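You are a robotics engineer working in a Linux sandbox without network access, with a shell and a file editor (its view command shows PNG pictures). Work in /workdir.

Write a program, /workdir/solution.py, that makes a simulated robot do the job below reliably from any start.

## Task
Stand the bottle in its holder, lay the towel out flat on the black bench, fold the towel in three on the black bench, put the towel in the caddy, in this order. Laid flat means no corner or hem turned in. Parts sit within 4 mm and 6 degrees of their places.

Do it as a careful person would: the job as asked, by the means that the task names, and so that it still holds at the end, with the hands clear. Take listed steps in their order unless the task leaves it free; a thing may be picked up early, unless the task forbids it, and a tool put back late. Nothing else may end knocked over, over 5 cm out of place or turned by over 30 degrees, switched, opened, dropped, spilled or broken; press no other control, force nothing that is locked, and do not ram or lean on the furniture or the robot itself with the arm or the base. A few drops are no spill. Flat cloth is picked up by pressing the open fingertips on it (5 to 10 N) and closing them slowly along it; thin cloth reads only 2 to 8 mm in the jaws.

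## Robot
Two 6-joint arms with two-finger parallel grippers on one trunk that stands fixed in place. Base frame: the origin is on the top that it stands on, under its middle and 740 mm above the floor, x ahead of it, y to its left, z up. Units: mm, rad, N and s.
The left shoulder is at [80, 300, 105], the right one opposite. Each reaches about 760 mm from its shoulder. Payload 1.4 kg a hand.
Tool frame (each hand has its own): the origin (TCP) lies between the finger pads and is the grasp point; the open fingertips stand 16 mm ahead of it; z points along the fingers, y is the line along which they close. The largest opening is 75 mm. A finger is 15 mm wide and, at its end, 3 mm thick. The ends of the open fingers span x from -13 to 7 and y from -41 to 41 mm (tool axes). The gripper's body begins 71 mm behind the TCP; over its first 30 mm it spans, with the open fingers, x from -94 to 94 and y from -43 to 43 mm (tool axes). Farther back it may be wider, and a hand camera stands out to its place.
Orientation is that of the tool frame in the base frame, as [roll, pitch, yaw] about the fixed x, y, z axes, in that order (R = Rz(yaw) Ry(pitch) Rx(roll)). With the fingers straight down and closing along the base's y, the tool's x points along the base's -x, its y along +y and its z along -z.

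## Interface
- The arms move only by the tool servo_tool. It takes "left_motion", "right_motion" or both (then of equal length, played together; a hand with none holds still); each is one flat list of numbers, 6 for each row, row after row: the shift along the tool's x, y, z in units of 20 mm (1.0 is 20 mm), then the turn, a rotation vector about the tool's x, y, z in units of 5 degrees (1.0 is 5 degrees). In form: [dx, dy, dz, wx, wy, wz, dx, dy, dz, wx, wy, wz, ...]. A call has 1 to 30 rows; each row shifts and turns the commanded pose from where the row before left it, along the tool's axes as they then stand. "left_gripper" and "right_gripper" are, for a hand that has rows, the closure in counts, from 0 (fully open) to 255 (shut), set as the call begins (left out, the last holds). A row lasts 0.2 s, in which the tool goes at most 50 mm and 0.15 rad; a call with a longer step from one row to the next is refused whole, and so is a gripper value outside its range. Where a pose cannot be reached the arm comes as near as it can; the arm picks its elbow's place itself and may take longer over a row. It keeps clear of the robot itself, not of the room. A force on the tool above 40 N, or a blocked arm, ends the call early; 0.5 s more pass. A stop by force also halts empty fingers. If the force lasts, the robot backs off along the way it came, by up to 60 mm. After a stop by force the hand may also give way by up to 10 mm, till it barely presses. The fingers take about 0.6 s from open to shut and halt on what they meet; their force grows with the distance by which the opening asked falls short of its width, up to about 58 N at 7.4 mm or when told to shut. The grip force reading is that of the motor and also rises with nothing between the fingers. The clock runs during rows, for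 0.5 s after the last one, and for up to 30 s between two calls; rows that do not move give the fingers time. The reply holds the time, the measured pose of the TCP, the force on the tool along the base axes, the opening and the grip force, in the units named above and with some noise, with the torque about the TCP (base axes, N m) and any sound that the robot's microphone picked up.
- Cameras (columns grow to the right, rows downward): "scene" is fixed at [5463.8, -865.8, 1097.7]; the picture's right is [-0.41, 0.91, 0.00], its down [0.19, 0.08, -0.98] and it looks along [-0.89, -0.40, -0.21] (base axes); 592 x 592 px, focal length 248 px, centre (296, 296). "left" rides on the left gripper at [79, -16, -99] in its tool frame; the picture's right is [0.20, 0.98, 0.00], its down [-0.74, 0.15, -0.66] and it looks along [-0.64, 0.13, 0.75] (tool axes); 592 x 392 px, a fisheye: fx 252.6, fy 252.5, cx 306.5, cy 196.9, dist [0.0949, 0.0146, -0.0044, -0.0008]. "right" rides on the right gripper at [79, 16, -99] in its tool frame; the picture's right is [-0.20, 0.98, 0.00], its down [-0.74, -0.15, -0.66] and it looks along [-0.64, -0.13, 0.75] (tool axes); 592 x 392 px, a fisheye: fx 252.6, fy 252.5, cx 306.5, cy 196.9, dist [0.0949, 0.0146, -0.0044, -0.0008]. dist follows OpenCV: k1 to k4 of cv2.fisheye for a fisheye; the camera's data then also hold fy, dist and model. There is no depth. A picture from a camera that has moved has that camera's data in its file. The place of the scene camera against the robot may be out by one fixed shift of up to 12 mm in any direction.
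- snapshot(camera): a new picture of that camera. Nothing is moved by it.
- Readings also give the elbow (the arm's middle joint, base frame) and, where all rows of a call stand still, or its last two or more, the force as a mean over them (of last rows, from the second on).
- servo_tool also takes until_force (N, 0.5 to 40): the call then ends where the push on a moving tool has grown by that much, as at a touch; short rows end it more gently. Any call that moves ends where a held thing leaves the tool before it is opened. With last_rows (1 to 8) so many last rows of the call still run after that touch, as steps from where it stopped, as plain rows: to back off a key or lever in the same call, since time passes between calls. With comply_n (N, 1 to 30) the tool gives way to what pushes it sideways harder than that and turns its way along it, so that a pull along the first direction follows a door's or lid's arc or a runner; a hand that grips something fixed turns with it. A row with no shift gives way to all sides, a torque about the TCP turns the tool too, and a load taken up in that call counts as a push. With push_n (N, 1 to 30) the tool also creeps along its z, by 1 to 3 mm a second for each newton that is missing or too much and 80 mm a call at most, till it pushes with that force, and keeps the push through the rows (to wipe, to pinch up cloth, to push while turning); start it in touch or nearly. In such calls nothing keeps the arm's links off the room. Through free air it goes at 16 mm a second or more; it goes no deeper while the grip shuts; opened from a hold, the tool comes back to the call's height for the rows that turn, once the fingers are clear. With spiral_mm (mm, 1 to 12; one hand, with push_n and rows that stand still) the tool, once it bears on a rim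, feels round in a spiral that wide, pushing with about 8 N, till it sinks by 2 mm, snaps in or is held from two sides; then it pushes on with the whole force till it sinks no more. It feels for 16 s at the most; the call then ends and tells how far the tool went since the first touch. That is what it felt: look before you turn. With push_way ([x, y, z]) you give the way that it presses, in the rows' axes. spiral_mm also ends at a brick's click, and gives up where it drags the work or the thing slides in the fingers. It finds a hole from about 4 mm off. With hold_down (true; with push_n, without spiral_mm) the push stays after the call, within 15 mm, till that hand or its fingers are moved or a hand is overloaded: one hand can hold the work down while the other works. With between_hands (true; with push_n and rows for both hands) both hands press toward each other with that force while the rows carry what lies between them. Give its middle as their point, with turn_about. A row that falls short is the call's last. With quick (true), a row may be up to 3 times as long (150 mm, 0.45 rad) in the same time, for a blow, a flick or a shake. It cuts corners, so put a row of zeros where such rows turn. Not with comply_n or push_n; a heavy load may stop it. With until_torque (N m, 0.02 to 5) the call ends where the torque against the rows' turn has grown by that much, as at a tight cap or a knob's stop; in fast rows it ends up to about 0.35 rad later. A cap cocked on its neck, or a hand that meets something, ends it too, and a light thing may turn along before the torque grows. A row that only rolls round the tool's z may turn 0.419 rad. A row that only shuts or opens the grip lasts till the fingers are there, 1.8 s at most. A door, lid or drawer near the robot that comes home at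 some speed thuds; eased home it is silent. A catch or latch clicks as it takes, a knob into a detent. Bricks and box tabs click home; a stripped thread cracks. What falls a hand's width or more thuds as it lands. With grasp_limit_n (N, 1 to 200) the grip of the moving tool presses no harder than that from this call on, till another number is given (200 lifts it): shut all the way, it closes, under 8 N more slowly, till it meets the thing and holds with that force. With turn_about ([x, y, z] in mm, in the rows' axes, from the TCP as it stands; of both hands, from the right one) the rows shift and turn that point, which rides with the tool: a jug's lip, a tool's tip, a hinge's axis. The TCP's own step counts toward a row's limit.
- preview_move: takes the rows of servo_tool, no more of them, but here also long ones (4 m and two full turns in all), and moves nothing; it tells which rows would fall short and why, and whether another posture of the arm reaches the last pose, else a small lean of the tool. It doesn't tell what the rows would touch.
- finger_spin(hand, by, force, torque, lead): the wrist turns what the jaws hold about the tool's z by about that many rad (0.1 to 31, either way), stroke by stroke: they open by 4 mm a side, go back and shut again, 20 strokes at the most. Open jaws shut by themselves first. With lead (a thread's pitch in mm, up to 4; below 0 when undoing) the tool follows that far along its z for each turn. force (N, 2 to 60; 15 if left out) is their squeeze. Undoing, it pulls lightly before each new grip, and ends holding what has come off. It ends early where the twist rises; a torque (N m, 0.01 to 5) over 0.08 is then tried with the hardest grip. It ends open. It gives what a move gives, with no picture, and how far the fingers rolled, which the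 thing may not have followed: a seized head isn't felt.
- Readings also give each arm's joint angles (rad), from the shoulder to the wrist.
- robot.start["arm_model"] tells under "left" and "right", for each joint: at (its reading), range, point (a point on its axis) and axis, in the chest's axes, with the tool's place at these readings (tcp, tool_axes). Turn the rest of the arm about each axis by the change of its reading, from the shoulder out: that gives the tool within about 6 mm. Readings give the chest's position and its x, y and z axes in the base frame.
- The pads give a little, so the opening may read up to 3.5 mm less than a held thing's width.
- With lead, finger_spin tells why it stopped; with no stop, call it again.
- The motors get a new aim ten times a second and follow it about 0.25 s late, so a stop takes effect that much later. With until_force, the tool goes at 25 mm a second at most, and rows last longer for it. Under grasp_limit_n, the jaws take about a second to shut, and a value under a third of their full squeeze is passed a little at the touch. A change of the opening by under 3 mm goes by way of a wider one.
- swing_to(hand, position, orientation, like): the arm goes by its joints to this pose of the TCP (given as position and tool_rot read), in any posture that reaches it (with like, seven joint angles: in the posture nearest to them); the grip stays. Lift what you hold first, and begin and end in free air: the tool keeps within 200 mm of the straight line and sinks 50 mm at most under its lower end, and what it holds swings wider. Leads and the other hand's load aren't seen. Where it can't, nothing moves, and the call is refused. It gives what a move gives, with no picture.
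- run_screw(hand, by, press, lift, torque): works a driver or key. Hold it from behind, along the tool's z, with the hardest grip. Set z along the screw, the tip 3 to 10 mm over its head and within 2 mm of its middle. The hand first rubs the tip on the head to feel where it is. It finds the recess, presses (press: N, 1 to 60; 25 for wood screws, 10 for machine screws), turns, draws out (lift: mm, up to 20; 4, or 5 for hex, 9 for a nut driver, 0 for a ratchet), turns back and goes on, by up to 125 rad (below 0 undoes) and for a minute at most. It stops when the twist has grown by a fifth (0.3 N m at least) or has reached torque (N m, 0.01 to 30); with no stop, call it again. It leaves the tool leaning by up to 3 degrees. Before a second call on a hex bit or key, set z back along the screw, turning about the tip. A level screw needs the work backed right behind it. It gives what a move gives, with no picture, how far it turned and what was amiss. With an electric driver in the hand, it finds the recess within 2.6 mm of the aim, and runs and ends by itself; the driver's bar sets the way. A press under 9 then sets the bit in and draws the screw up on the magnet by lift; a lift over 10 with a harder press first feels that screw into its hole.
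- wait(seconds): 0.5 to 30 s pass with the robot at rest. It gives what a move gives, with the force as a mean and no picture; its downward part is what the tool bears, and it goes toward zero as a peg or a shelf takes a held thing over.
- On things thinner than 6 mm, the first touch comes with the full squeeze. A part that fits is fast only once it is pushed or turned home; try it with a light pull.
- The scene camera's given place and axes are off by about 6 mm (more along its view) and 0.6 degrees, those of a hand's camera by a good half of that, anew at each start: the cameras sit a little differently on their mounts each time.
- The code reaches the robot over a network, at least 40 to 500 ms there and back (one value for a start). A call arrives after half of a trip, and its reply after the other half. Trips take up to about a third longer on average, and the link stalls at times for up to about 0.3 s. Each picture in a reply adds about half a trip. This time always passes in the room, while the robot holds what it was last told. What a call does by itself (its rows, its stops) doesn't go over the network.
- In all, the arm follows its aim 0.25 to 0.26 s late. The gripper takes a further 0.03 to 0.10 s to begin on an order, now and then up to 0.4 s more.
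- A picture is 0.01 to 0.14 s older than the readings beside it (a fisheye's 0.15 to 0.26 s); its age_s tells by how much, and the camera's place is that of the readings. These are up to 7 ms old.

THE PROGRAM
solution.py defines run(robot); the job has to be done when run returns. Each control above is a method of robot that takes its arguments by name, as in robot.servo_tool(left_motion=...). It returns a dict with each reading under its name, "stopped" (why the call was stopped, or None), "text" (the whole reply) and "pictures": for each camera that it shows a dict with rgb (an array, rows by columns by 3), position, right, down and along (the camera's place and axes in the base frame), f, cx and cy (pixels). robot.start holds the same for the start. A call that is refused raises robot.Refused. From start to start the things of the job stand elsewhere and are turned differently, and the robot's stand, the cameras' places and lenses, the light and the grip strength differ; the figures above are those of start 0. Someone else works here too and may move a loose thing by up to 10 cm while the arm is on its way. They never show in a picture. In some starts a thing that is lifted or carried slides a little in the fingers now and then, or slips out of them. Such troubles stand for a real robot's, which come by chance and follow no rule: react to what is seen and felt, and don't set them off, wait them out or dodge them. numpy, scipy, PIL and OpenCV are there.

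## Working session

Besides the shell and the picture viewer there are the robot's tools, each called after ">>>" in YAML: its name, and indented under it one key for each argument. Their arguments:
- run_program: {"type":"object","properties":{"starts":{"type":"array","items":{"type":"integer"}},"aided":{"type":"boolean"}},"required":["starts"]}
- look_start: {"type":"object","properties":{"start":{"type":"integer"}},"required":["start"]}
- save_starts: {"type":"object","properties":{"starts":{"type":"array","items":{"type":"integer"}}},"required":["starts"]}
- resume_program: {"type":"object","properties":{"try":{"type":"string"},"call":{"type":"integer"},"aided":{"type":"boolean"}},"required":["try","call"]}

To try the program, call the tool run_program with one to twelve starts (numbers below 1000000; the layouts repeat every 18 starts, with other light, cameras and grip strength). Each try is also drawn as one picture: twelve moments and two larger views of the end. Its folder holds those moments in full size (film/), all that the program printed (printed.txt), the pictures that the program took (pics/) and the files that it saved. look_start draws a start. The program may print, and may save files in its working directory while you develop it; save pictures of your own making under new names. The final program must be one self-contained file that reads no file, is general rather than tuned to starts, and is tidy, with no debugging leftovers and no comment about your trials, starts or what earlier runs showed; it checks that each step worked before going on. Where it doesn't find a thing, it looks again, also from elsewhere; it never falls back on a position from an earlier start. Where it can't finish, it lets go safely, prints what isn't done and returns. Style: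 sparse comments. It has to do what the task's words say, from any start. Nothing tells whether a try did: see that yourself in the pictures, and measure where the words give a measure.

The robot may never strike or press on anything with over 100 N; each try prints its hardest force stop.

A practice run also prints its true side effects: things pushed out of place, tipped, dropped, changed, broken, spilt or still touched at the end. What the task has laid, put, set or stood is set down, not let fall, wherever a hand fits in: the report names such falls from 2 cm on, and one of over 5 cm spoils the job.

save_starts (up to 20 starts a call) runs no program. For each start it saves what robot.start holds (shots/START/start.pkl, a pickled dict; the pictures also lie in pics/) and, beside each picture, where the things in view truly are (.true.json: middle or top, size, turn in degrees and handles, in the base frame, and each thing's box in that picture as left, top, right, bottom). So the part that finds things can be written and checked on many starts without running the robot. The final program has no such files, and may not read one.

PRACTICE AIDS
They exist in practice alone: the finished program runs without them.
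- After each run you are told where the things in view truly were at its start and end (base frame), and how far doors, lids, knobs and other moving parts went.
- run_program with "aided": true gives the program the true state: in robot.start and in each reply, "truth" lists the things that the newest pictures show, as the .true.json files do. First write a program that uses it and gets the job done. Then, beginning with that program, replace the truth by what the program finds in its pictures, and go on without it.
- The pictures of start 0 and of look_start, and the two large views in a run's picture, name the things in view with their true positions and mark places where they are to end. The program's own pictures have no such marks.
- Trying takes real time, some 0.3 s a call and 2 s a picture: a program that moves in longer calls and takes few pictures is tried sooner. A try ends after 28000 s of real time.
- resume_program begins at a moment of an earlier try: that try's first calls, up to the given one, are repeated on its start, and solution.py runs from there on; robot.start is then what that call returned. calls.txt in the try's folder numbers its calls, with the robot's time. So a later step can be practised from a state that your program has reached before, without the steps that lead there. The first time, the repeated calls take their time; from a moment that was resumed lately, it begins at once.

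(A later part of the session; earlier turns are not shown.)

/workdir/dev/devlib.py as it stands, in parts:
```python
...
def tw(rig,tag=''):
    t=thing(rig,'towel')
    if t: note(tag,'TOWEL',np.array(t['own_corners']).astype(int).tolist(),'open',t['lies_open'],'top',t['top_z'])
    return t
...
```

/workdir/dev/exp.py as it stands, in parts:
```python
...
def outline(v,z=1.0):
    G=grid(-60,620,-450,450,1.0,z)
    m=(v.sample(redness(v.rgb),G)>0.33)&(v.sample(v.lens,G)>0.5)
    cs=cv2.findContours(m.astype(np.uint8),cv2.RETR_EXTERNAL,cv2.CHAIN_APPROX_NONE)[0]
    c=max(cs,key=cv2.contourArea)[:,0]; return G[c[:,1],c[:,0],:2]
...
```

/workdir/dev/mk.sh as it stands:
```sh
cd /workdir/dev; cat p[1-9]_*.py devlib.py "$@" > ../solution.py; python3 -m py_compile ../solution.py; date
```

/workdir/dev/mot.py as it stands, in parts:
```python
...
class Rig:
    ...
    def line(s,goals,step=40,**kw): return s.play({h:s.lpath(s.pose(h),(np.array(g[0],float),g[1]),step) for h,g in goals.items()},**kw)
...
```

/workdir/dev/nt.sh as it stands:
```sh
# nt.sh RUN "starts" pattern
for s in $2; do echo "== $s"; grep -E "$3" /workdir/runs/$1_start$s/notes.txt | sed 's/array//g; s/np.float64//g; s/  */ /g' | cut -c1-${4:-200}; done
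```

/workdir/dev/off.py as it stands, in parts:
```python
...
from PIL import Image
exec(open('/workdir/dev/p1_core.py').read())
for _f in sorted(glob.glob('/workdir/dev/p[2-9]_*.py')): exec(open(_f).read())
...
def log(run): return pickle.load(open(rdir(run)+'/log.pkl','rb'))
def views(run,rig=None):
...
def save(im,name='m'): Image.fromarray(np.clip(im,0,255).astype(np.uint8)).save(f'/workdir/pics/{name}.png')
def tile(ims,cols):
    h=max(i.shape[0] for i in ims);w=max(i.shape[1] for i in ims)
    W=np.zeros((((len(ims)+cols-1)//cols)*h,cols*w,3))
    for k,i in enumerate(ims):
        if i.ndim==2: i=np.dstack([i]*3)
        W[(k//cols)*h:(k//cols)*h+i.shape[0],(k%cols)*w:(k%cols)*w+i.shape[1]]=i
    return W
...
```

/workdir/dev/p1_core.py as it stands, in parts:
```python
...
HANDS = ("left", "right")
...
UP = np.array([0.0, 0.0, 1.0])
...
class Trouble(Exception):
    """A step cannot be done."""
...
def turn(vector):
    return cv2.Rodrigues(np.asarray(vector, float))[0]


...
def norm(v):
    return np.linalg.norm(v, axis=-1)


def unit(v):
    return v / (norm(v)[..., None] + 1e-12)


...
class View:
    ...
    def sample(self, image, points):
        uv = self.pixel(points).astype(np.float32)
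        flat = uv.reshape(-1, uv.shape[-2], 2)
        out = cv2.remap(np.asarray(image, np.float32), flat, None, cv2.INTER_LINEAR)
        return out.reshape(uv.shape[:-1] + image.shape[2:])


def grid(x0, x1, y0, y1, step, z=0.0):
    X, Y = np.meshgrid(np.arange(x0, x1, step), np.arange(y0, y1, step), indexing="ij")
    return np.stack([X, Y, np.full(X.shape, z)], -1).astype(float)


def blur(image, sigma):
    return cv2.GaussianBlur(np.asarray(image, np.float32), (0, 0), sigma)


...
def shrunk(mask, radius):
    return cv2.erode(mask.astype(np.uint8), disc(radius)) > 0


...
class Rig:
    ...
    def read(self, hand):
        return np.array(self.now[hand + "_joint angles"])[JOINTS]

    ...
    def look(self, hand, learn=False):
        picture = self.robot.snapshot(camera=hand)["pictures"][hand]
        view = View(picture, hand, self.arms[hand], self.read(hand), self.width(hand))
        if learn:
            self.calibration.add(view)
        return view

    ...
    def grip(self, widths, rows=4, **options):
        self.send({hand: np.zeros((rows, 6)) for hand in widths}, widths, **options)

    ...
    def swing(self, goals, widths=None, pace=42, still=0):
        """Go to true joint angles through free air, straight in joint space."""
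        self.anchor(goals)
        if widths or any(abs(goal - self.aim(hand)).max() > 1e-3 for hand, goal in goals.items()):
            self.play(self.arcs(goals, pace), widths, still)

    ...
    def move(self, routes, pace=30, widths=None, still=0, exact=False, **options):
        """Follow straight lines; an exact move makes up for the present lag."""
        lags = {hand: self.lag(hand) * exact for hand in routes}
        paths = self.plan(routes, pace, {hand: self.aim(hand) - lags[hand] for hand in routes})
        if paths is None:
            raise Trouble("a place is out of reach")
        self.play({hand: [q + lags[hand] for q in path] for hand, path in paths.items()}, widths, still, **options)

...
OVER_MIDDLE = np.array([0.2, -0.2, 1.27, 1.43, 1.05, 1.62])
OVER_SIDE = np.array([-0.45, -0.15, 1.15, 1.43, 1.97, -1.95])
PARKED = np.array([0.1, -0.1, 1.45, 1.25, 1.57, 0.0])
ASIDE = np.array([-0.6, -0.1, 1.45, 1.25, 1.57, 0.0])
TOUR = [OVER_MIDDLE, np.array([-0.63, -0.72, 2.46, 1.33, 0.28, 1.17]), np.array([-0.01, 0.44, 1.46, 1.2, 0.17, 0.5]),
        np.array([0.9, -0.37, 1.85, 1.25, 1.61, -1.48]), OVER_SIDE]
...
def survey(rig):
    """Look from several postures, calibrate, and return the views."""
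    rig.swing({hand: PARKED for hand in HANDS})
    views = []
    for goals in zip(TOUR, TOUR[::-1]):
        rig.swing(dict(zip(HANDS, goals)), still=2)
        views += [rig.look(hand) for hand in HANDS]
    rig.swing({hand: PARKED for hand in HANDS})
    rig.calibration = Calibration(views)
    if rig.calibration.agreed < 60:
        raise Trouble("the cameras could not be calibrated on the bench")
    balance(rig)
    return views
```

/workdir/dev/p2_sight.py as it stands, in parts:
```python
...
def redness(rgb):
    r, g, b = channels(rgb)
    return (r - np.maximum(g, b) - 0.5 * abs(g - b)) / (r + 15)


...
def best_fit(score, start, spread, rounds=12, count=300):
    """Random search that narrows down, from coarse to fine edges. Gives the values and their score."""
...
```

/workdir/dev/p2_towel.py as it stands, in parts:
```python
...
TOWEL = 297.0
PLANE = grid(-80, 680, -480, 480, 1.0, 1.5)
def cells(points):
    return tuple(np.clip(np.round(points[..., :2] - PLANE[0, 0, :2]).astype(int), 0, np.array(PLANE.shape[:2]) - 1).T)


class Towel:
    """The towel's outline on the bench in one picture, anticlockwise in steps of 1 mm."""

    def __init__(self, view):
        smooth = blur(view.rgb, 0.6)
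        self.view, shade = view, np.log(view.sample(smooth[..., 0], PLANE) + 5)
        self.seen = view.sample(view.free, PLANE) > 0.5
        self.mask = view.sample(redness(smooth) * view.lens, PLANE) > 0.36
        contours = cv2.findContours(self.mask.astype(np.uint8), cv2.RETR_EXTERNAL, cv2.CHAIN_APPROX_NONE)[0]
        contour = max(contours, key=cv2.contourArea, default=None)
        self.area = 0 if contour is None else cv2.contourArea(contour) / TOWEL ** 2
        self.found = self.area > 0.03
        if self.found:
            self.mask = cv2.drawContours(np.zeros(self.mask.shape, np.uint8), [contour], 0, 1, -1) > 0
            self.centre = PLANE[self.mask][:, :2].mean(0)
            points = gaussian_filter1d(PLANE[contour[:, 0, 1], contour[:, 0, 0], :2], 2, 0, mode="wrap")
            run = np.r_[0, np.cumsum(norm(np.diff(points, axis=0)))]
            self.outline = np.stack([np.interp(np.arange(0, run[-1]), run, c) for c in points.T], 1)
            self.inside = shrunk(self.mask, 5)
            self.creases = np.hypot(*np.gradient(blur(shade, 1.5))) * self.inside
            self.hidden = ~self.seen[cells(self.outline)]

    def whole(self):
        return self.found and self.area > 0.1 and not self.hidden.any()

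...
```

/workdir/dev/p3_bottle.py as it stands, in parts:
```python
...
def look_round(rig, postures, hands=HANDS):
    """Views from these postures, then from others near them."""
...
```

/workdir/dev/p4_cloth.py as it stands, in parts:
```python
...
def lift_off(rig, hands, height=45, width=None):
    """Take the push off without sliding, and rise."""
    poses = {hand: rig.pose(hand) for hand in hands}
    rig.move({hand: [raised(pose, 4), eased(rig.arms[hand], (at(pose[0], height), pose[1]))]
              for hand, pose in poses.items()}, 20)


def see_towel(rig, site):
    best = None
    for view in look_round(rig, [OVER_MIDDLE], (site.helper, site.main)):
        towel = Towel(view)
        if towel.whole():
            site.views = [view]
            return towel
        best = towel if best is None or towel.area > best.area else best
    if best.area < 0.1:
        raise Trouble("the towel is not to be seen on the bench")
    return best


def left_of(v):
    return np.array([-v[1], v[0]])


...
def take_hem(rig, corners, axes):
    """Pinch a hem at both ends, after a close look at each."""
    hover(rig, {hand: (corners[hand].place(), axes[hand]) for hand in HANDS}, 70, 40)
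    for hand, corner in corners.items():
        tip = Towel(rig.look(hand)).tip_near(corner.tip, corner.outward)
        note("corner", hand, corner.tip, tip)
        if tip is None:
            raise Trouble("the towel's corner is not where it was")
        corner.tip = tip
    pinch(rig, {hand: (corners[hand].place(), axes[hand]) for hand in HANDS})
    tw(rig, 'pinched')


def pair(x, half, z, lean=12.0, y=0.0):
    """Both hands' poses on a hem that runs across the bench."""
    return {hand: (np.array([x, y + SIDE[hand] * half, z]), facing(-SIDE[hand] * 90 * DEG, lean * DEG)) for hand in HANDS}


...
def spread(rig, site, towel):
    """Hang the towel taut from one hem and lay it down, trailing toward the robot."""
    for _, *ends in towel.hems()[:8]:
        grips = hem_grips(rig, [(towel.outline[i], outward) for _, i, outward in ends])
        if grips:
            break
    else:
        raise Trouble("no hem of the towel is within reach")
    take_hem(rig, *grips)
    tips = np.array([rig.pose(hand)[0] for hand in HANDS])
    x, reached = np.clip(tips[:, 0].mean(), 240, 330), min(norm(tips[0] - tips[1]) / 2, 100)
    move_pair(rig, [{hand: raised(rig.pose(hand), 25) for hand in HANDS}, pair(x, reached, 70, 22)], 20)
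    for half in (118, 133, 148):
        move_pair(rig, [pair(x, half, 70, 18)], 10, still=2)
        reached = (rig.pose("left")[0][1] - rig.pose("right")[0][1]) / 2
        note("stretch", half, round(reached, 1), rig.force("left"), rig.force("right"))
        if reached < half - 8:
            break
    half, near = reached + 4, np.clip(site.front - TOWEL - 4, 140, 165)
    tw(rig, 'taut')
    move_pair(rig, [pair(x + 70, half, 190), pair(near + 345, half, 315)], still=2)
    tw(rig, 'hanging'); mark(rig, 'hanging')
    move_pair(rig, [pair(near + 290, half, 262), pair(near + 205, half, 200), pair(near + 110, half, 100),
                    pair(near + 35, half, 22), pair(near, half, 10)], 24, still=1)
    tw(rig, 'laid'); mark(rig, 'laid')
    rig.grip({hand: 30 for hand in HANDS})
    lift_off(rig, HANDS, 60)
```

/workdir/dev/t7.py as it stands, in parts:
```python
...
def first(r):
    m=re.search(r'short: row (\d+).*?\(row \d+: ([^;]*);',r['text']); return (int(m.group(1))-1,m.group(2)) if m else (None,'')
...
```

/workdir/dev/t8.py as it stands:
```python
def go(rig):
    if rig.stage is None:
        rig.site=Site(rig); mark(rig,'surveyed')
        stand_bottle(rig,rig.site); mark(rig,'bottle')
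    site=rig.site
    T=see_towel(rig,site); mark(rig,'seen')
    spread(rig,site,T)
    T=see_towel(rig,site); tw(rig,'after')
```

```bash
cd /workdir/dev; python3 - <<'EOF'
s=open('p2_towel.py').read()
old=s[s.index('    """The towel\'s outline on the bench in one'):s.index("        contours = cv2.findContours")]
new='''    """The towel's outline on the bench, anticlockwise in steps of 1 mm; each part from its sharpest view."""

    def __init__(self, views):
        total, weights = 0, 0
        for view in views:
            smooth = blur(view.rgb, 0.6)
            red = redness(smooth) * view.lens
            shade = np.log(smooth[..., 0] + 5)
            shade -= np.median(shade[red > 0.36]) if np.any(red > 0.36) else 0
            trusted = np.clip(cv2.distanceTransform(np.pad(view.free, 1).astype(np.uint8), cv2.DIST_L2, 3)[1:-1, 1:-1] / 12, 0, 1)
            layers = view.sample(np.dstack([red, shade, trusted]), PLANE)
            weight = (layers[..., 2] + 1e-4) * (400 * view.eye[2] / np.sum((PLANE - view.eye) ** 2, 2)) ** 6
            total, weights = total + layers * weight[..., None], weights + weight
        red, shade, trusted = np.moveaxis(total / weights[..., None], 2, 0)
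        self.views, self.shade, self.seen, self.mask = views, shade, trusted > 0.05, red > 0.36
'''
s=s.replace(old,new); open('p2_towel.py','w').write(s)
s=open('p1_core.py').read()
s=s.replace("PARKED = ","OVERVIEW = np.array([-0.35, -0.3, 1.35, 1.43, 1.1, 1.95])\nPARKED = ")
s=s.replace("""    for goals in zip(TOUR, TOUR[::-1]):""","""    for goals in list(zip(TOUR, TOUR[::-1])) + [(OVERVIEW, OVERVIEW)]:""")
open('p1_core.py','w').write(s)
s=open('p4_cloth.py').read()
old=s[s.index("def see_towel"):s.index("def left_of")]
new='''def see_towel(rig, site):
    """The towel from above, with more views for as long as a part of it is hidden."""
    rig.swing({hand: OVERVIEW for hand in HANDS}, {hand: 0 for hand in HANDS}, still=2)
    site.views = [rig.look(hand) for hand in HANDS]
    towel, more = Towel(site.views), look_round(rig, [OVER_MIDDLE])
    while not towel.whole() and len(site.views) < 8:
        site.views.append(next(more))
        towel = Towel(site.views)
    if towel.area < 0.1:
        raise Trouble("the towel is not to be seen on the bench")
    return towel


'''
s=s.replace(old,new).replace("Towel(rig.look(hand))","Towel([rig.look(hand)])")
s=s.replace("""                    pair(near + 35, half, 22), pair(near, half, 10)], 24, still=1)""","""                    pair(near + 35, half, 22, lean), pair(near, half, 8, lean)], 24, still=1)""")
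s=s.replace("    tw(rig, 'taut')","    lean = np.interp(half, [100, 135], [18, 7])\n    tw(rig, 'taut')")
s=s.replace("""    rig.grip({hand: 30 for hand in HANDS})
    lift_off(rig, HANDS, 60)""","""    rig.grip({hand: 20 for hand in HANDS})
    rig.move({hand: [pose] for hand, pose in pair(near - 20, half - 4, 5, lean).items()}, 10)
    lift_off(rig, HANDS, 60)""")
open('p4_cloth.py','w').write(s)
EOF
cat >> off.py <<'EOF'
def fused(V,x0=60,x1=500,y0=-220,y1=220,step=0.8,gain=1.25):
    G=grid(x0,x1,y0,y1,step,1.5); t=0;W=0
    for v in V:
        w=(v.sample(shrunk(v.free,3),G)+1e-4)*(400*v.eye[2]/np.sum((G-v.eye)**2,2))**6; t=t+v.sample(v.rgb,G)*w[...,None]; W=W+w
    im=np.ascontiguousarray((gain*t/W[...,None])[::-1,::-1]).clip(0,255).astype(np.uint8)
    return im,(lambda p:(int((y1-step-p[1])/step),int((x1-step-p[0])/step)))
def overviews(run):
    V=views(run); return [(a,b) for a,b in zip(V,V[1:]) if b.i==a.i+1 and a.hand=='left' and b.hand=='right' and abs(a.read-OVERVIEW).max()<0.1 and abs(b.read-OVERVIEW).max()<0.1]
def label(im,t): cv2.putText(im,str(t),(4,14),0,0.5,(255,255,255)); return im
def runs(r): return sorted((os.path.basename(d) for d in glob.glob(f'/workdir/runs/{r}_start*')),key=lambda s:int(s.split('start')[1]))
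EOF
cat > ov.py <<'EOF'
# ov.py step cols RUN[:idx,..] ...
from off import *
ims=[]
for a in sys.argv[3:]:
    r,_,idx=a.partition(':')
    for run in (runs(r) if len(r)==3 else [r]):
        O=overviews(run)
        for i in (range(len(O)) if idx=='all' else map(int,(idx or '-1').split(','))):
            if -len(O)<=i<len(O): ims.append(label(fused(O[i],80,500,-210,210,float(sys.argv[1]))[0],f'{run} #{O[i][1].i}'))
save(tile(ims,int(sys.argv[2])))
EOF
sh mk.sh t8.py
```

```text
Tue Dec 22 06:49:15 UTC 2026
```

>>> run_program:
  starts: [1,3,4,5,6,7,8,9,12,13,14,15]
  aided: true

```text
start 1: the program ran to its end; ended at 156 s after 92 calls; force stops 0; side effects: none; picture: runs/038_start1/film.png
truly, at the start (base frame, mm): lens cleaner bottle middle [81.0, -135.0, 53.0], turned 73.0 degrees; towel middle [292.0, -38.0, 18.0], its own corners [[319.0, -73.0, 4.0], [369.0, -13.0, 1.0], [189.0, 4.0, 1.0], [198.0, -153.0, 1.0]], 30% lying open; caddy top [265.0, 500.0, 4.0], turned 90.0 degrees; caddy middle [265.0, 530.0, 21.0], turned 90.0 degrees
truly, at the end (base frame, mm): lens cleaner bottle middle [304.0, 608.0, 57.0], turned -174.0 degrees; towel middle [274.0, 11.0, 2.0], its own corners [[410.0, -147.0, 1.0], [426.0, 145.0, 1.0], [137.0, 123.0, 2.0], [128.0, -115.0, 1.0]], 94% lying open; black bench top [125.0, 200.0, 0.0], turned 90.0 degrees; caddy top [265.0, 500.0, 4.0], turned 90.0 degrees

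start 3: the program ran to its end; ended at 140 s after 77 calls; force stops 0; side effects: none; picture: runs/038_start3/film.png
truly, at the start (base frame, mm): towel middle [292.0, -21.0, 15.0], its own corners [[326.0, -70.0, 3.0], [370.0, -13.0, 1.0], [182.0, 22.0, 1.0], [166.0, -104.0, 1.0]], 35% lying open; black bench top [75.0, 250.0, 0.0], turned 90.0 degrees; caddy top [215.0, 550.0, 4.0], turned 90.0 degrees; caddy middle [215.0, 580.0, 21.0], turned 90.0 degrees
truly, at the end (base frame, mm): lens cleaner bottle middle [255.0, 658.0, 57.0], turned 15.0 degrees; towel middle [292.0, -21.0, 15.0], its own corners [[326.0, -70.0, 3.0], [370.0, -13.0, 1.0], [182.0, 22.0, 1.0], [166.0, -104.0, 1.0]], 35% lying open; black bench top [75.0, 250.0, 0.0], turned 90.0 degrees; caddy top [215.0, 549.0, 4.0], turned 90.0 degrees
TROUBLE a move was stopped (out of reach)

start 4: the program ran to its end; ended at 153 s after 69 calls; force stops 0; side effects: none; picture: runs/038_start4/film.png
truly, at the start (base frame, mm): lens cleaner bottle middle [220.0, -204.0, 53.0], turned -42.0 degrees; towel middle [311.0, 50.0, 12.0], its own corners [[397.0, -31.0, 1.0], [381.0, 57.0, 1.0], [199.0, 90.0, 1.0], [199.0, -56.0, 1.0]], 40% lying open; black bench top [175.0, 250.0, 0.0], turned 90.0 degrees; caddy top [315.0, 550.0, 4.0], turned 90.0 degrees; caddy middle [315.0, 580.0, 21.0], turned 90.0 degrees
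truly, at the end (base frame, mm): lens cleaner bottle middle [355.0, 659.0, 57.0], turned 81.0 degrees; towel middle [279.0, 28.0, 2.0], its own corners [[434.0, -113.0, 1.0], [417.0, 169.0, 1.0], [176.0, 151.0, 1.0], [143.0, -116.0, 4.0]], 95% lying open; black bench top [175.0, 250.0, 0.0], turned 90.0 degrees; caddy top [315.0, 550.0, 4.0], turned 90.0 degrees

start 5: the program ran to its end; ended at 140 s after 69 calls; force stops 0; side effects: none; picture: runs/038_start5/film.png
truly, at the start (base frame, mm): lens cleaner bottle middle [422.0, 44.0, 53.0], turned -133.0 degrees; towel middle [147.0, -73.0, 16.0], its own corners [[115.0, -23.0, 3.0], [58.0, -72.0, 1.0], [248.0, -126.0, 1.0], [253.0, 22.0, 2.0]], 34% lying open; black bench top [275.0, -300.0, 0.0], turned -90.0 degrees; caddy top [135.0, -600.0, 4.0], turned -90.0 degrees; caddy middle [135.0, -630.0, 21.0], turned -90.0 degrees
truly, at the end (base frame, mm): towel middle [283.0, -26.0, 3.0], its own corners [[427.0, 118.0, 8.0], [416.0, -169.0, 10.0], [189.0, -88.0, 11.0], [178.0, 115.0, 11.0]], 87% lying open; black bench top [275.0, -300.0, 0.0], turned -90.0 degrees; caddy top [135.0, -600.0, 4.0], turned -90.0 degrees

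start 6: the program ran to its end; ended at 270 s after 149 calls; force stops 0; side effects: none; picture: runs/038_start6/film.png
truly, at the start (base frame, mm): towel middle [366.0, -135.0, 15.0], its own corners [[430.0, -158.0, 12.0], [433.0, -81.0, 1.0], [221.0, -106.0, 1.0], [310.0, -275.0, 2.0]], 33% lying open; black bench top [175.0, 150.0, 0.0], turned 90.0 degrees; caddy top [315.0, 450.0, 4.0], turned 90.0 degrees; caddy middle [315.0, 480.0, 21.0], turned 90.0 degrees
truly, at the end (base frame, mm): towel middle [265.0, -1.0, 1.0], its own corners [[415.0, -149.0, 1.0], [405.0, 140.0, 1.0], [116.0, 139.0, 11.0], [124.0, -144.0, 4.0]], 99% lying open; black bench top [175.0, 150.0, 0.0], turned 90.0 degrees; caddy top [315.0, 449.0, 4.0], turned 90.0 degrees; caddy middle [315.0, 480.0, 21.0], turned 90.0 degrees
bottle: a move was stopped (stopped in row 9 (right hand): the held thing left the tool; the commanded pose is now the measured one)
bottle: a move was stopped (stopped in row 10 (left hand): the held thing left the tool; the commanded pose is now the measured one)
bottle: a move was stopped (stopped in row 4 (left hand): the held thing left the tool; the commanded pose is now the measured one)

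start 7: the program ran to its end; ended at 218 s after 114 calls; force stops 0; side effects: none; picture: runs/038_start7/film.png
truly, at the start (base frame, mm): towel middle [239.0, -34.0, 13.0], its own corners [[261.0, -75.0, 6.0], [328.0, -27.0, 1.0], [154.0, 84.0, 3.0], [114.0, -118.0, 1.0]], 34% lying open; black bench top [75.0, 250.0, 0.0], turned 90.0 degrees; caddy top [215.0, 550.0, 4.0], turned 90.0 degrees; caddy middle [215.0, 580.0, 21.0], turned 90.0 degrees
truly, at the end (base frame, mm): towel middle [265.0, -5.0, 1.0], its own corners [[411.0, -157.0, 1.0], [408.0, 133.0, 1.0], [121.0, 144.0, 7.0], [119.0, -144.0, 15.0]], 98% lying open; black bench top [75.0, 250.0, 0.0], turned 90.0 degrees; caddy top [215.0, 550.0, 4.0], turned 90.0 degrees
bottle: a move was stopped (stopped in row 4 (left hand): the held thing left the tool; the commanded pose is now the measured one)

start 8: the program ran to its end; ended at 147 s after 80 calls; force stops 0; side effects: none; picture: runs/038_start8/film.png
truly, at the start (base frame, mm): towel middle [210.0, 61.0, 14.0], its own corners [[244.0, 12.0, 9.0], [291.0, 69.0, 1.0], [102.0, 110.0, 1.0], [118.0, -50.0, 1.0]], 35% lying open; black bench top [125.0, 300.0, 0.0], turned 90.0 degrees; caddy top [265.0, 600.0, 4.0], turned 90.0 degrees; caddy middle [265.0, 630.0, 21.0], turned 90.0 degrees
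truly, at the end (base frame, mm): towel middle [210.0, 61.0, 14.0], its own corners [[244.0, 12.0, 9.0], [291.0, 69.0, 1.0], [102.0, 110.0, 1.0], [118.0, -50.0, 1.0]], 35% lying open; black bench top [125.0, 300.0, 0.0], turned 90.0 degrees; caddy top [265.0, 600.0, 4.0], turned 90.0 degrees
TROUBLE a move was stopped (out of reach)

start 9: the program ran to its end; ended at 181 s after 91 calls; force stops 0; side effects: none; picture: runs/038_start9/film.png
truly, at the start (base frame, mm): towel middle [326.0, -79.0, 15.0], its own corners [[346.0, -102.0, 1.0], [410.0, -74.0, 1.0], [229.0, -32.0, 1.0], [194.0, -166.0, 1.0]], 36% lying open; black bench top [125.0, 200.0, 0.0], turned 90.0 degrees; caddy top [265.0, 500.0, 4.0], turned 90.0 degrees; caddy middle [265.0, 530.0, 21.0], turned 90.0 degrees
truly, at the end (base frame, mm): towel middle [288.0, 28.0, 2.0], its own corners [[434.0, -120.0, 1.0], [431.0, 168.0, 1.0], [191.0, 115.0, 2.0], [145.0, -113.0, 5.0]], 94% lying open; black bench top [125.0, 200.0, 0.0], turned 90.0 degrees; caddy top [265.0, 499.0, 4.0], turned 90.0 degrees

start 12: the program ran to its end; ended at 221 s after 135 calls; force stops 0; side effects: none; picture: runs/038_start12/film.png
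truly, at the start (base frame, mm): towel middle [307.0, 32.0, 16.0], its own corners [[383.0, -1.0, 1.0], [369.0, 74.0, 1.0], [154.0, 51.0, 2.0], [284.0, -107.0, 1.0]], 35% lying open; black bench top [125.0, 300.0, 0.0], turned 90.0 degrees; caddy top [265.0, 600.0, 4.0], turned 90.0 degrees; caddy middle [265.0, 630.0, 21.0], turned 90.0 degrees
truly, at the end (base frame, mm): towel middle [279.0, -9.0, 2.0], its own corners [[421.0, -162.0, 1.0], [425.0, 124.0, 1.0], [161.0, 144.0, 1.0], [151.0, -151.0, 1.0]], 94% lying open; black bench top [125.0, 300.0, 0.0], turned 90.0 degrees
bottle: the holder is not where it was

start 13: the program ran to its end; ended at 145 s after 69 calls; force stops 0; side effects: none; picture: runs/038_start13/film.png
truly, at the start (base frame, mm): towel middle [373.0, 45.0, 13.0], its own corners [[397.0, -24.0, 1.0], [461.0, 27.0, 1.0], [272.0, 104.0, 1.0], [260.0, -50.0, 1.0]], 38% lying open; black bench top [175.0, 300.0, 0.0], turned 90.0 degrees; caddy top [315.0, 600.0, 4.0], turned 90.0 degrees; caddy middle [315.0, 630.0, 21.0], turned 90.0 degrees
truly, at the end (base frame, mm): towel middle [284.0, 27.0, 3.0], its own corners [[430.0, -118.0, 1.0], [423.0, 172.0, 1.0], [149.0, 82.0, 1.0], [140.0, -109.0, 2.0]], 88% lying open; black bench top [175.0, 300.0, 0.0], turned 90.0 degrees; caddy top [315.0, 599.0, 4.0], turned 90.0 degrees

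start 14: the program ran to its end; ended at 332 s after 184 calls; force stops 0; side effects: none; picture: runs/038_start14/film.png
truly, at the start (base frame, mm): towel middle [289.0, 92.0, 12.0], its own corners [[315.0, 66.0, 1.0], [377.0, 107.0, 1.0], [184.0, 121.0, 1.0], [214.0, -36.0, 1.0]], 41% lying open; black bench top [125.0, 300.0, 0.0], turned 90.0 degrees; caddy top [265.0, 600.0, 4.0], turned 90.0 degrees; caddy middle [265.0, 630.0, 21.0], turned 90.0 degrees
truly, at the end (base frame, mm): lens cleaner bottle middle [125.0, -147.0, 53.0], turned -47.0 degrees; towel middle [289.0, 92.0, 12.0], its own corners [[315.0, 66.0, 1.0], [377.0, 107.0, 1.0], [184.0, 121.0, 1.0], [214.0, -36.0, 1.0]], 41% lying open; black bench top [125.0, 300.0, 0.0], turned 90.0 degrees; caddy top [265.0, 600.0, 4.0], turned 90.0 degrees; caddy middle [265.0, 630.0, 21.0], turned 90.0 degrees
bottle: a move was stopped (stopped in row 4 (right hand): the held thing left the tool; the commanded pose is now the measured one)
bottle: a move was stopped (out of reach)
bottle: a move was stopped (out of reach)
bottle: a move was stopped (out of reach)
bottle: a move was stopped (out of reach)
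bottle: a move was stopped (out of reach)
bottle: a move was stopped (out of reach)
bottle: a move was stopped (out of reach)
bottle: a move was stopped (out of reach)
bottle: a move was stopped (out of reach)
TROUBLE the bottle is not in its holder

start 15: the program ran to its end; ended at 116 s after 55 calls; force stops 0; side effects: none; picture: runs/038_start15/film.png
truly, at the start (base frame, mm): lens cleaner bottle middle [230.0, -159.0, 53.0], turned -171.0 degrees; towel middle [292.0, -13.0, 14.0], its own corners [[322.0, -58.0, 8.0], [373.0, -3.0, 1.0], [187.0, 24.0, 1.0], [182.0, -121.0, 1.0]], 37% lying open; black bench top [125.0, 300.0, 0.0], turned 90.0 degrees; caddy top [265.0, 600.0, 4.0], turned 90.0 degrees; caddy middle [265.0, 630.0, 21.0], turned 90.0 degrees
truly, at the end (base frame, mm): towel middle [292.0, -13.0, 14.0], its own corners [[322.0, -58.0, 8.0], [373.0, -3.0, 1.0], [187.0, 24.0, 1.0], [182.0, -121.0, 1.0]], 37% lying open; black bench top [125.0, 300.0, 0.0], turned 90.0 degrees; caddy top [265.0, 600.0, 4.0], turned 90.0 degrees
TROUBLE a move was stopped (out of reach)
```

```bash
cd /workdir/dev; python3 ov.py 1.05 4 038
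```

```text
(no output)
```

View /workdir/pics/m.png

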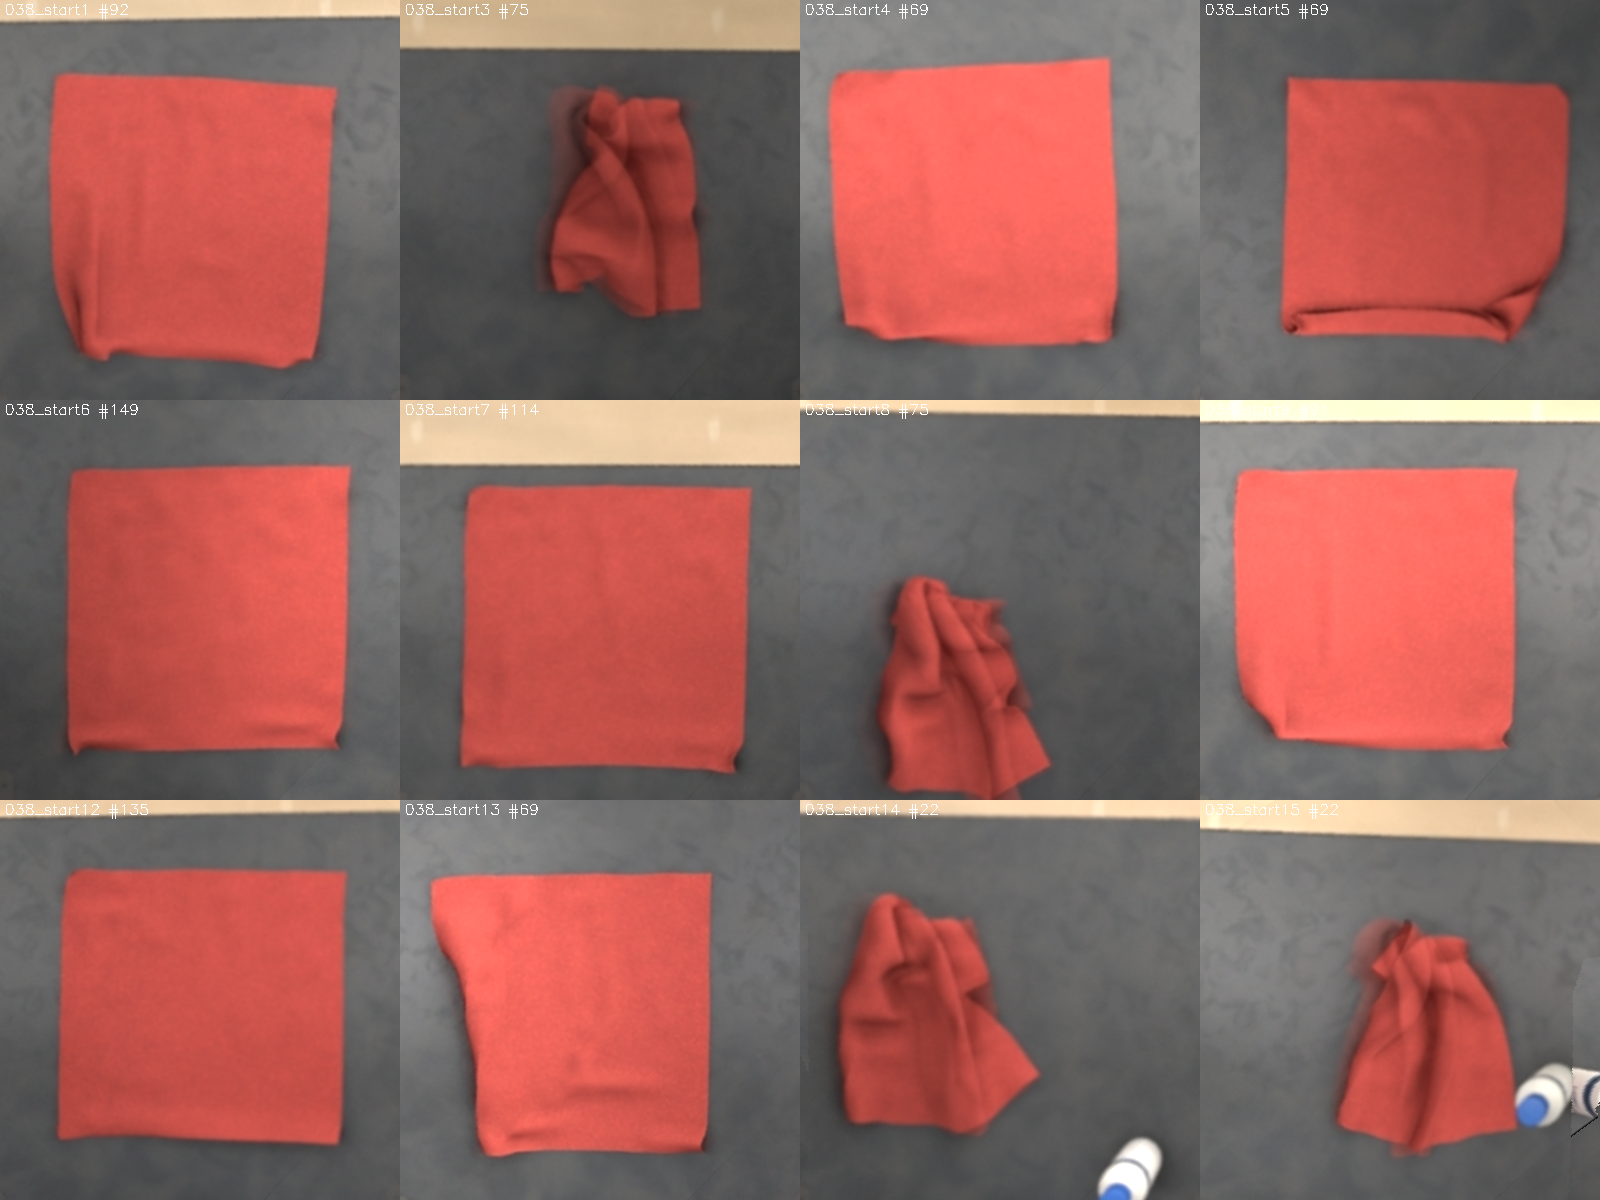

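```bash
cd /workdir/dev; sh nt.sh 038 "3 8 15" "short|line [0-9]+, in (spread|take|hover)" 260; sh nt.sh 038 "14" "short|grip|stopped|seen" 230 | head -12;  sh nt.sh 038 "6 7 12" "short|grip|stopped|seen" 150
```

```text
== 3
#77 t=138.6 [short] left hand out of reach, approached as far as the arm can: row 2 (row 2: the arm would meet the other arm; short by 5.0 mm and 0.017 rad)
 File "solution.py", line 1241, in spread
 File "solution.py", line 1211, in take_hem
 File "solution.py", line 1121, in hover
== 8
#80 t=144.9 [short] right hand out of reach, approached as far as the arm can: row 2 (row 2: the arm would meet the other arm; short by 11.0 mm and 0.0 rad)
 File "solution.py", line 1241, in spread
 File "solution.py", line 1218, in take_hem
== 15
#55 t=113.3 [short] left hand out of reach, approached as far as the arm can: row 3 (row 3: the arm would meet the other arm; short by 8.0 mm and 0.0 rad)
 File "solution.py", line 1241, in spread
 File "solution.py", line 1218, in take_hem
== 14
#27 t=57.3 grip right [52.2 30. ] [ 123.3 -148.6 0. ]
#36 t=70.3 [stopped] stopped in row 4 (right hand): the held thing left the tool; the commanded pose is now the measured one
#46 t=90.5 grip right [53. 30.] [ 120.2 -150.2 0. ]
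#52 t=98.8 [short] right hand out of reach, approached as far as the arm can: row 2 (row 2: the arm would meet the robot's body; short by 7.0 mm and 0.0 rad)
#62 t=118.4 grip right [53.1 30. ] [ 120.1 -150.1 0. ]
#68 t=126.7 [short] right hand out of reach, approached as far as the arm can: row 2 (row 2: the arm would meet the robot's body; short by 7.0 mm and 0.0 rad)
#78 t=146.1 grip right [53.1 30. ] [ 120. -149.9 0. ]
#84 t=154.4 [short] right hand out of reach, approached as far as the arm can: row 2 (row 2: the arm would meet the robot's body; short by 4.0 mm and 0.0 rad)
#94 t=173.8 grip right [53.3 30. ] [ 119.7 -149.3 0. ]
#100 t=182.2 [short] right hand out of reach, approached as far as the arm can: row 2 (row 2: the arm would meet the robot's body; short by 6.0 mm and 0.0 rad)
#110 t=201.6 grip right [53.2 30. ] [ 119.6 -150.2 0. ]
== 6
#27 t=55.9 grip right [118.1 30. ] [ 66.7 -99.5 0. ]
#37 t=71.1 [stopped] stopped in row 9 (right hand): the held thing left the tool; the commanded pose is now the measured one
#46 t=90.7 grip right [123.8 30. ] [107.4 -59.4 0. ]
#66 t=121.7 seen [232.6 -6.3] [378.8 559.3]
#68 t=125.6 grip left [-60.6 30. ] [232.6 -6.3 0. ]
#79 t=140.1 [stopped] stopped in row 10 (left hand): the held thing left the tool; the commanded pose is now the measured one
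#87 t=156.8 grip left [-36.5 30. ] [348.1 86.7 0. ]
#96 t=167.5 [stopped] stopped in row 4 (left hand): the held thing left the tool; the commanded pose is now the measured one
#104 t=185.1 grip left [-38.1 30. ] [348.8 73.6 0. ]
#126 t=217.3 seen [375.1 560.4] [376.6 561.1]
#129 t=222.0 MARK seen
== 7
#26 t=54.5 grip right [106.9 30. ] [ 52.8 -85.5 0. ]
#45 t=84.8 seen [ 281.9 -179.7] [251.8 662.3]
#47 t=87.8 grip left [-65.2 30. ] [ 281.9 -179.7 0. ]
#57 t=101.5 [stopped] stopped in row 4 (left hand): the held thing left the tool; the commanded pose is now the measured one
#67 t=127.3 grip left [-64.5 30. ] [ 290. -182.6 0. ]
#91 t=166.9 seen [251.9 654.4] [251.2 656.4]
#94 t=171.6 MARK seen
== 12
#26 t=49.4 grip right [131.2 30. ] [ 76. -56.7 0. ]
#44 t=75.5 seen [ 279.3 -180.5] [293.8 719.6]
#46 t=78.1 grip left [-65.5 30. ] [ 279.3 -180.5 0. ]
#90 t=147.9 grip left [ 9.1 30. ] [315.3 341. 0. ]
#112 t=174.0 seen [290.6 711.5] [290.4 713.7]
#115 t=178.2 MARK seen
```

```bash
cd /workdir/dev; cat > s6.py <<'EOF'
from off import *
for run,calls in (('038_start6',(36,37,38,78,79,96)),('038_start7',(56,57)),('038_start14',(35,36,50,51,52))):
    L=log(run)
    for c in calls:
        n,k,r=L[c]
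        if 'left_position' not in r: print(run,c,n); continue
        h=[x for x in HANDS if x+'_motion' in k][0]
        b=[t for t in r.get('truth') or [] if 'bottle' in t['name']]
        print(run,c,h,len(k[h+'_motion'])//6,r[h+'_position'],r[h+'_gripper_width'],r[h+'_gripper_force'],[l for l in r['text'].split('\n') if 'sound' in l or 'hear' in l],[ (t['centre'],t.get('tilt_deg')) for t in b], [x for x in r if x not in L[0][2] and x[0]!='_'])
print(L[36][2]['text'][:200]); print(b)
EOF
python3 s6.py | cut -c1-250
```

```text
038_start6 36 right 4 [61.6, -103.8, 126.4] 40.7 32.5 [] [([54.0, -98.0, 120.0], None)] ["right joints allow a turn about the tool's z of"]
038_start6 37 right 10 [169.3, -33.3, 127.8] 0.8 0.1 [] [([97.0, -58.0, 53.0], None)] ["right joints allow a turn about the tool's z of", 'stopped in row 9 (right hand)']
038_start6 38 left 4 [296.4, 463.8, 245.7] 75.1 0.1 [] [([97.0, -58.0, 53.0], None)] ['left_mean force', 'right_mean force', "left joints allow a turn about the tool's z of", "right joints allow a turn about the tool's z of"]
038_start6 78 left 2 [232.7, 15.7, 127.8] 40.8 31.7 [] [([221.0, 1.0, 129.0], None)] ["left joints allow a turn about the tool's z of"]
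038_start6 79 left 27 [382.5, 168.5, 122.3] 0.0 0.0 [] [([331.0, 91.0, 53.0], None)] ["left joints allow a turn about the tool's z of", 'stopped in row 10 (left hand)']
038_start6 96 left 4 [335.3, 100.7, 118.9] 1.3 0.1 [] [([332.0, 78.0, 53.0], None)] ["left joints allow a turn about the tool's z of", 'stopped in row 4 (left hand)']
038_start7 56 snapshot
038_start7 57 left 4 [290.3, -182.7, 154.2] 1.8 0.1 [] [([293.0, -180.0, 53.0], None)] ["left joints allow a turn about the tool's z of", 'stopped in row 4 (left hand)']
038_start14 35 snapshot
038_start14 36 right 4 [118.6, -138.4, 139.1] 5.7 0.0 [] [([125.0, -147.0, 53.0], None)] ["right joints allow a turn about the tool's z of", 'stopped in row 4 (right hand)']
038_start14 50 snapshot
038_start14 51 right 3 [108.9, -149.5, 87.7] 75.1 0.0 [] [([125.0, -147.0, 53.0], None)] ["right joints allow a turn about the tool's z of"]
038_start14 52 right 4 [109.8, -146.4, 83.7] 75.1 0.0 [] [([125.0, -147.0, 53.0], None)] ['right hand out of reach, approached as far as the arm can', "right joints allow a turn about the tool's z of"]
clock: 73.1
left_position: [304.1, 476.1, 256.6]
left_tool_rot: [3.107, 0.546, -2.559]
left_ft_force: [-0.3, -0.4, 0.8]
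left_torque: [0.06, 0.0, 0.02]
left_gripper_width: 74.9
left_gripper_force: 0.2

[{'name': 'lens cleaner bottle', 'centre': [125.0, -147.0, 53.0], 'size': [42.0, 42.0, 106.0], 'yaw': -47.0, 'tilt': 0, 'foot_top_z': [0.0, 106.0]}]
```

```bash
cd /workdir/dev; sh nt.sh 038 "1 4 5 6 7 8 9 12 13 15" "corner|pinched \[|stretch" 70 | sed 's/#[0-9]* t=[0-9.]* //; s/corner //; s/\(stretch [0-9]* [0-9.]*\).*/\1/' | tr '\n' ' ' | sed 's/== /\n/g'; cat >> p2_towel.py <<'EOF'


class Sheet:
    """The rectangle that the towel would fill if it lay flat, and where it falls short of that."""

    def __init__(self, towel, size=(TOWEL, TOWEL)):
        self.towel, self.half, points = towel, np.array(size) / 2, towel.outline[::3]

        def score(poses, blunt):
            offsets = points - poses[:, None, :2]
            cos, sin = np.cos(poses[:, 2:]), np.sin(poses[:, 2:])
            out = np.maximum(abs(offsets[..., 0] * cos + offsets[..., 1] * sin) - self.half[0],
                             abs(offsets[..., 1] * cos - offsets[..., 0] * sin) - self.half[1])
            return np.mean(1 / (1 + (out / (2.5 * blunt)) ** 2) - np.maximum(0, out - 2) / 5, 1)

        steps = np.roll(points, 5, 0) - points
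        yaw = np.angle(np.sum((steps @ [1, 1j]) ** 4)) / 4
        pose = best_fit(score, np.r_[towel.centre, yaw], [12, 12, 0.05], count=150)[0]
        self.centre, self.yaw = pose[:2], pose[2]
        self.axes = turn(UP * self.yaw)[:2, :2]
        self.corners = self.point(np.array([[-1, 1], [-1, -1], [1, -1], [1, 1]]) * self.half)

    def point(self, local):
        return self.centre + np.asarray(local) @ self.axes.T

    def gaps(self):
        """Where the cloth is missing along the rectangle, as (depth, point of the outline, inward), worst first."""
        rim = np.vstack([np.linspace(a, b, 6)[:-1] for a, b in zip(self.corners, np.roll(self.corners, -1, 0))])
        found = []
        for k, point in enumerate(rim):
            distance = norm(self.towel.outline - point)
            edge = self.towel.outline[distance < distance.min() * 1.03 + 0.5].mean(0)
            depth = 0 if self.towel.mask[cells(point)] else distance.min() - (3 if k % 5 == 0 else 0)
            found.append((depth, edge, unit(edge - point)))
        return sorted(found, key=lambda gap: -gap[0])
EOF
cat > sq.py <<'EOF'
from off import *
ims=[]
for a in sys.argv[3:]:
    r,_,idx=a.partition(':')
    for run in (runs(r) if len(r)==3 else [r]):
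        O=overviews(run)
        for i in (range(1,len(O)) if idx=='all' else map(int,(idx or '-1').split(','))):
            T=Towel(O[i])
            if T.area<0.7: continue
            S=Sheet(T); im,px=fused(O[i],90,490,-200,200,float(sys.argv[1])); cv2.polylines(im,[np.array([px(c) for c in S.corners])],True,(0,255,0),1)
            done=[]
            for d,e,w in S.gaps():
                if d>2.5 and all(norm(e-q)>70 for q in done):
                    done.append(e); cv2.line(im,px(e),px(e+w*d),(255,255,0),1); cv2.putText(im,f'{d:.0f}',px(e+unit(S.centre-e)*30),0,0.5,(255,255,0))
            ims.append(label(im,f'{run} #{O[i][1].i} a={T.area:.3f}'))
save(tile(ims,int(sys.argv[2])))
EOF
time python3 sq.py 1 4 038
```

```text
1 left [176. 16.7] [179.8 13.8] right [ 194.2 -148.2] [ 195.1 -148. ] pinched [3.3, 1.9] stretch 118 99.1 
4 left [196.4 124.4] [200.4 119.7] right [201.6 -55.5] [202.8 -55.9] pinched [2.3, 2.2] stretch 118 102.1 
5 left [238.5 20.2] [238.7 19.4] right [ 228.6 -163. ] [ 231.9 -161.4] pinched [1.7, 3.5] stretch 118 108.8 
6 left [ 235.2 -114.8] [ 239.4 -104.6] right [ 321.7 -280.3] [ 317.8 -278.7] pinched [2.1, 1.8] stretch 118 114.0 stretch 133 130.2 stretch 148 137.0 
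7 left [149.5 80.6] [149.2 80. ] right [ 109.6 -115.9] [ 110.5 -116.5] pinched [2.3, 1.6] stretch 118 114.1 stretch 133 129.6 stretch 148 134.2 
8 left [ 96.3 114.6] [104.5 112.9] right [116.9 -51.6] [116.4 -50.4]  pinch(rig, {hand: (corners[hand].place(), axes[hand]) for hand in HAN 
9 left [216. 2.3] [218.3 -3.4] right [ 185.9 -167.1] [ 185.4 -168.6] pinched [2.7, 1.4] stretch 118 109.1 
12 left [153.2 53.1] [154.7 56.4] right [283.4 -97.4] [281.3 -99.6] pinched [2.2, 2.1] stretch 118 116.2 stretch 133 131.0 stretch 148 137.8 
13 left [253.5 120.1] [254.9 115.6] right [251.7 -48. ] [250.8 -48.7] pinched [2.2, 2.3] stretch 118 101.6 
15 left [161.7 63.5] [161.9 61.5] right [ 153.1 -120.5] [ 155.9 -119.6]  pinch(rig, {hand: (corners[hand].place(), axes[hand]) for hand in HAN 
real	0m19.702s
user	0m19.785s
sys	0m0.404s
```

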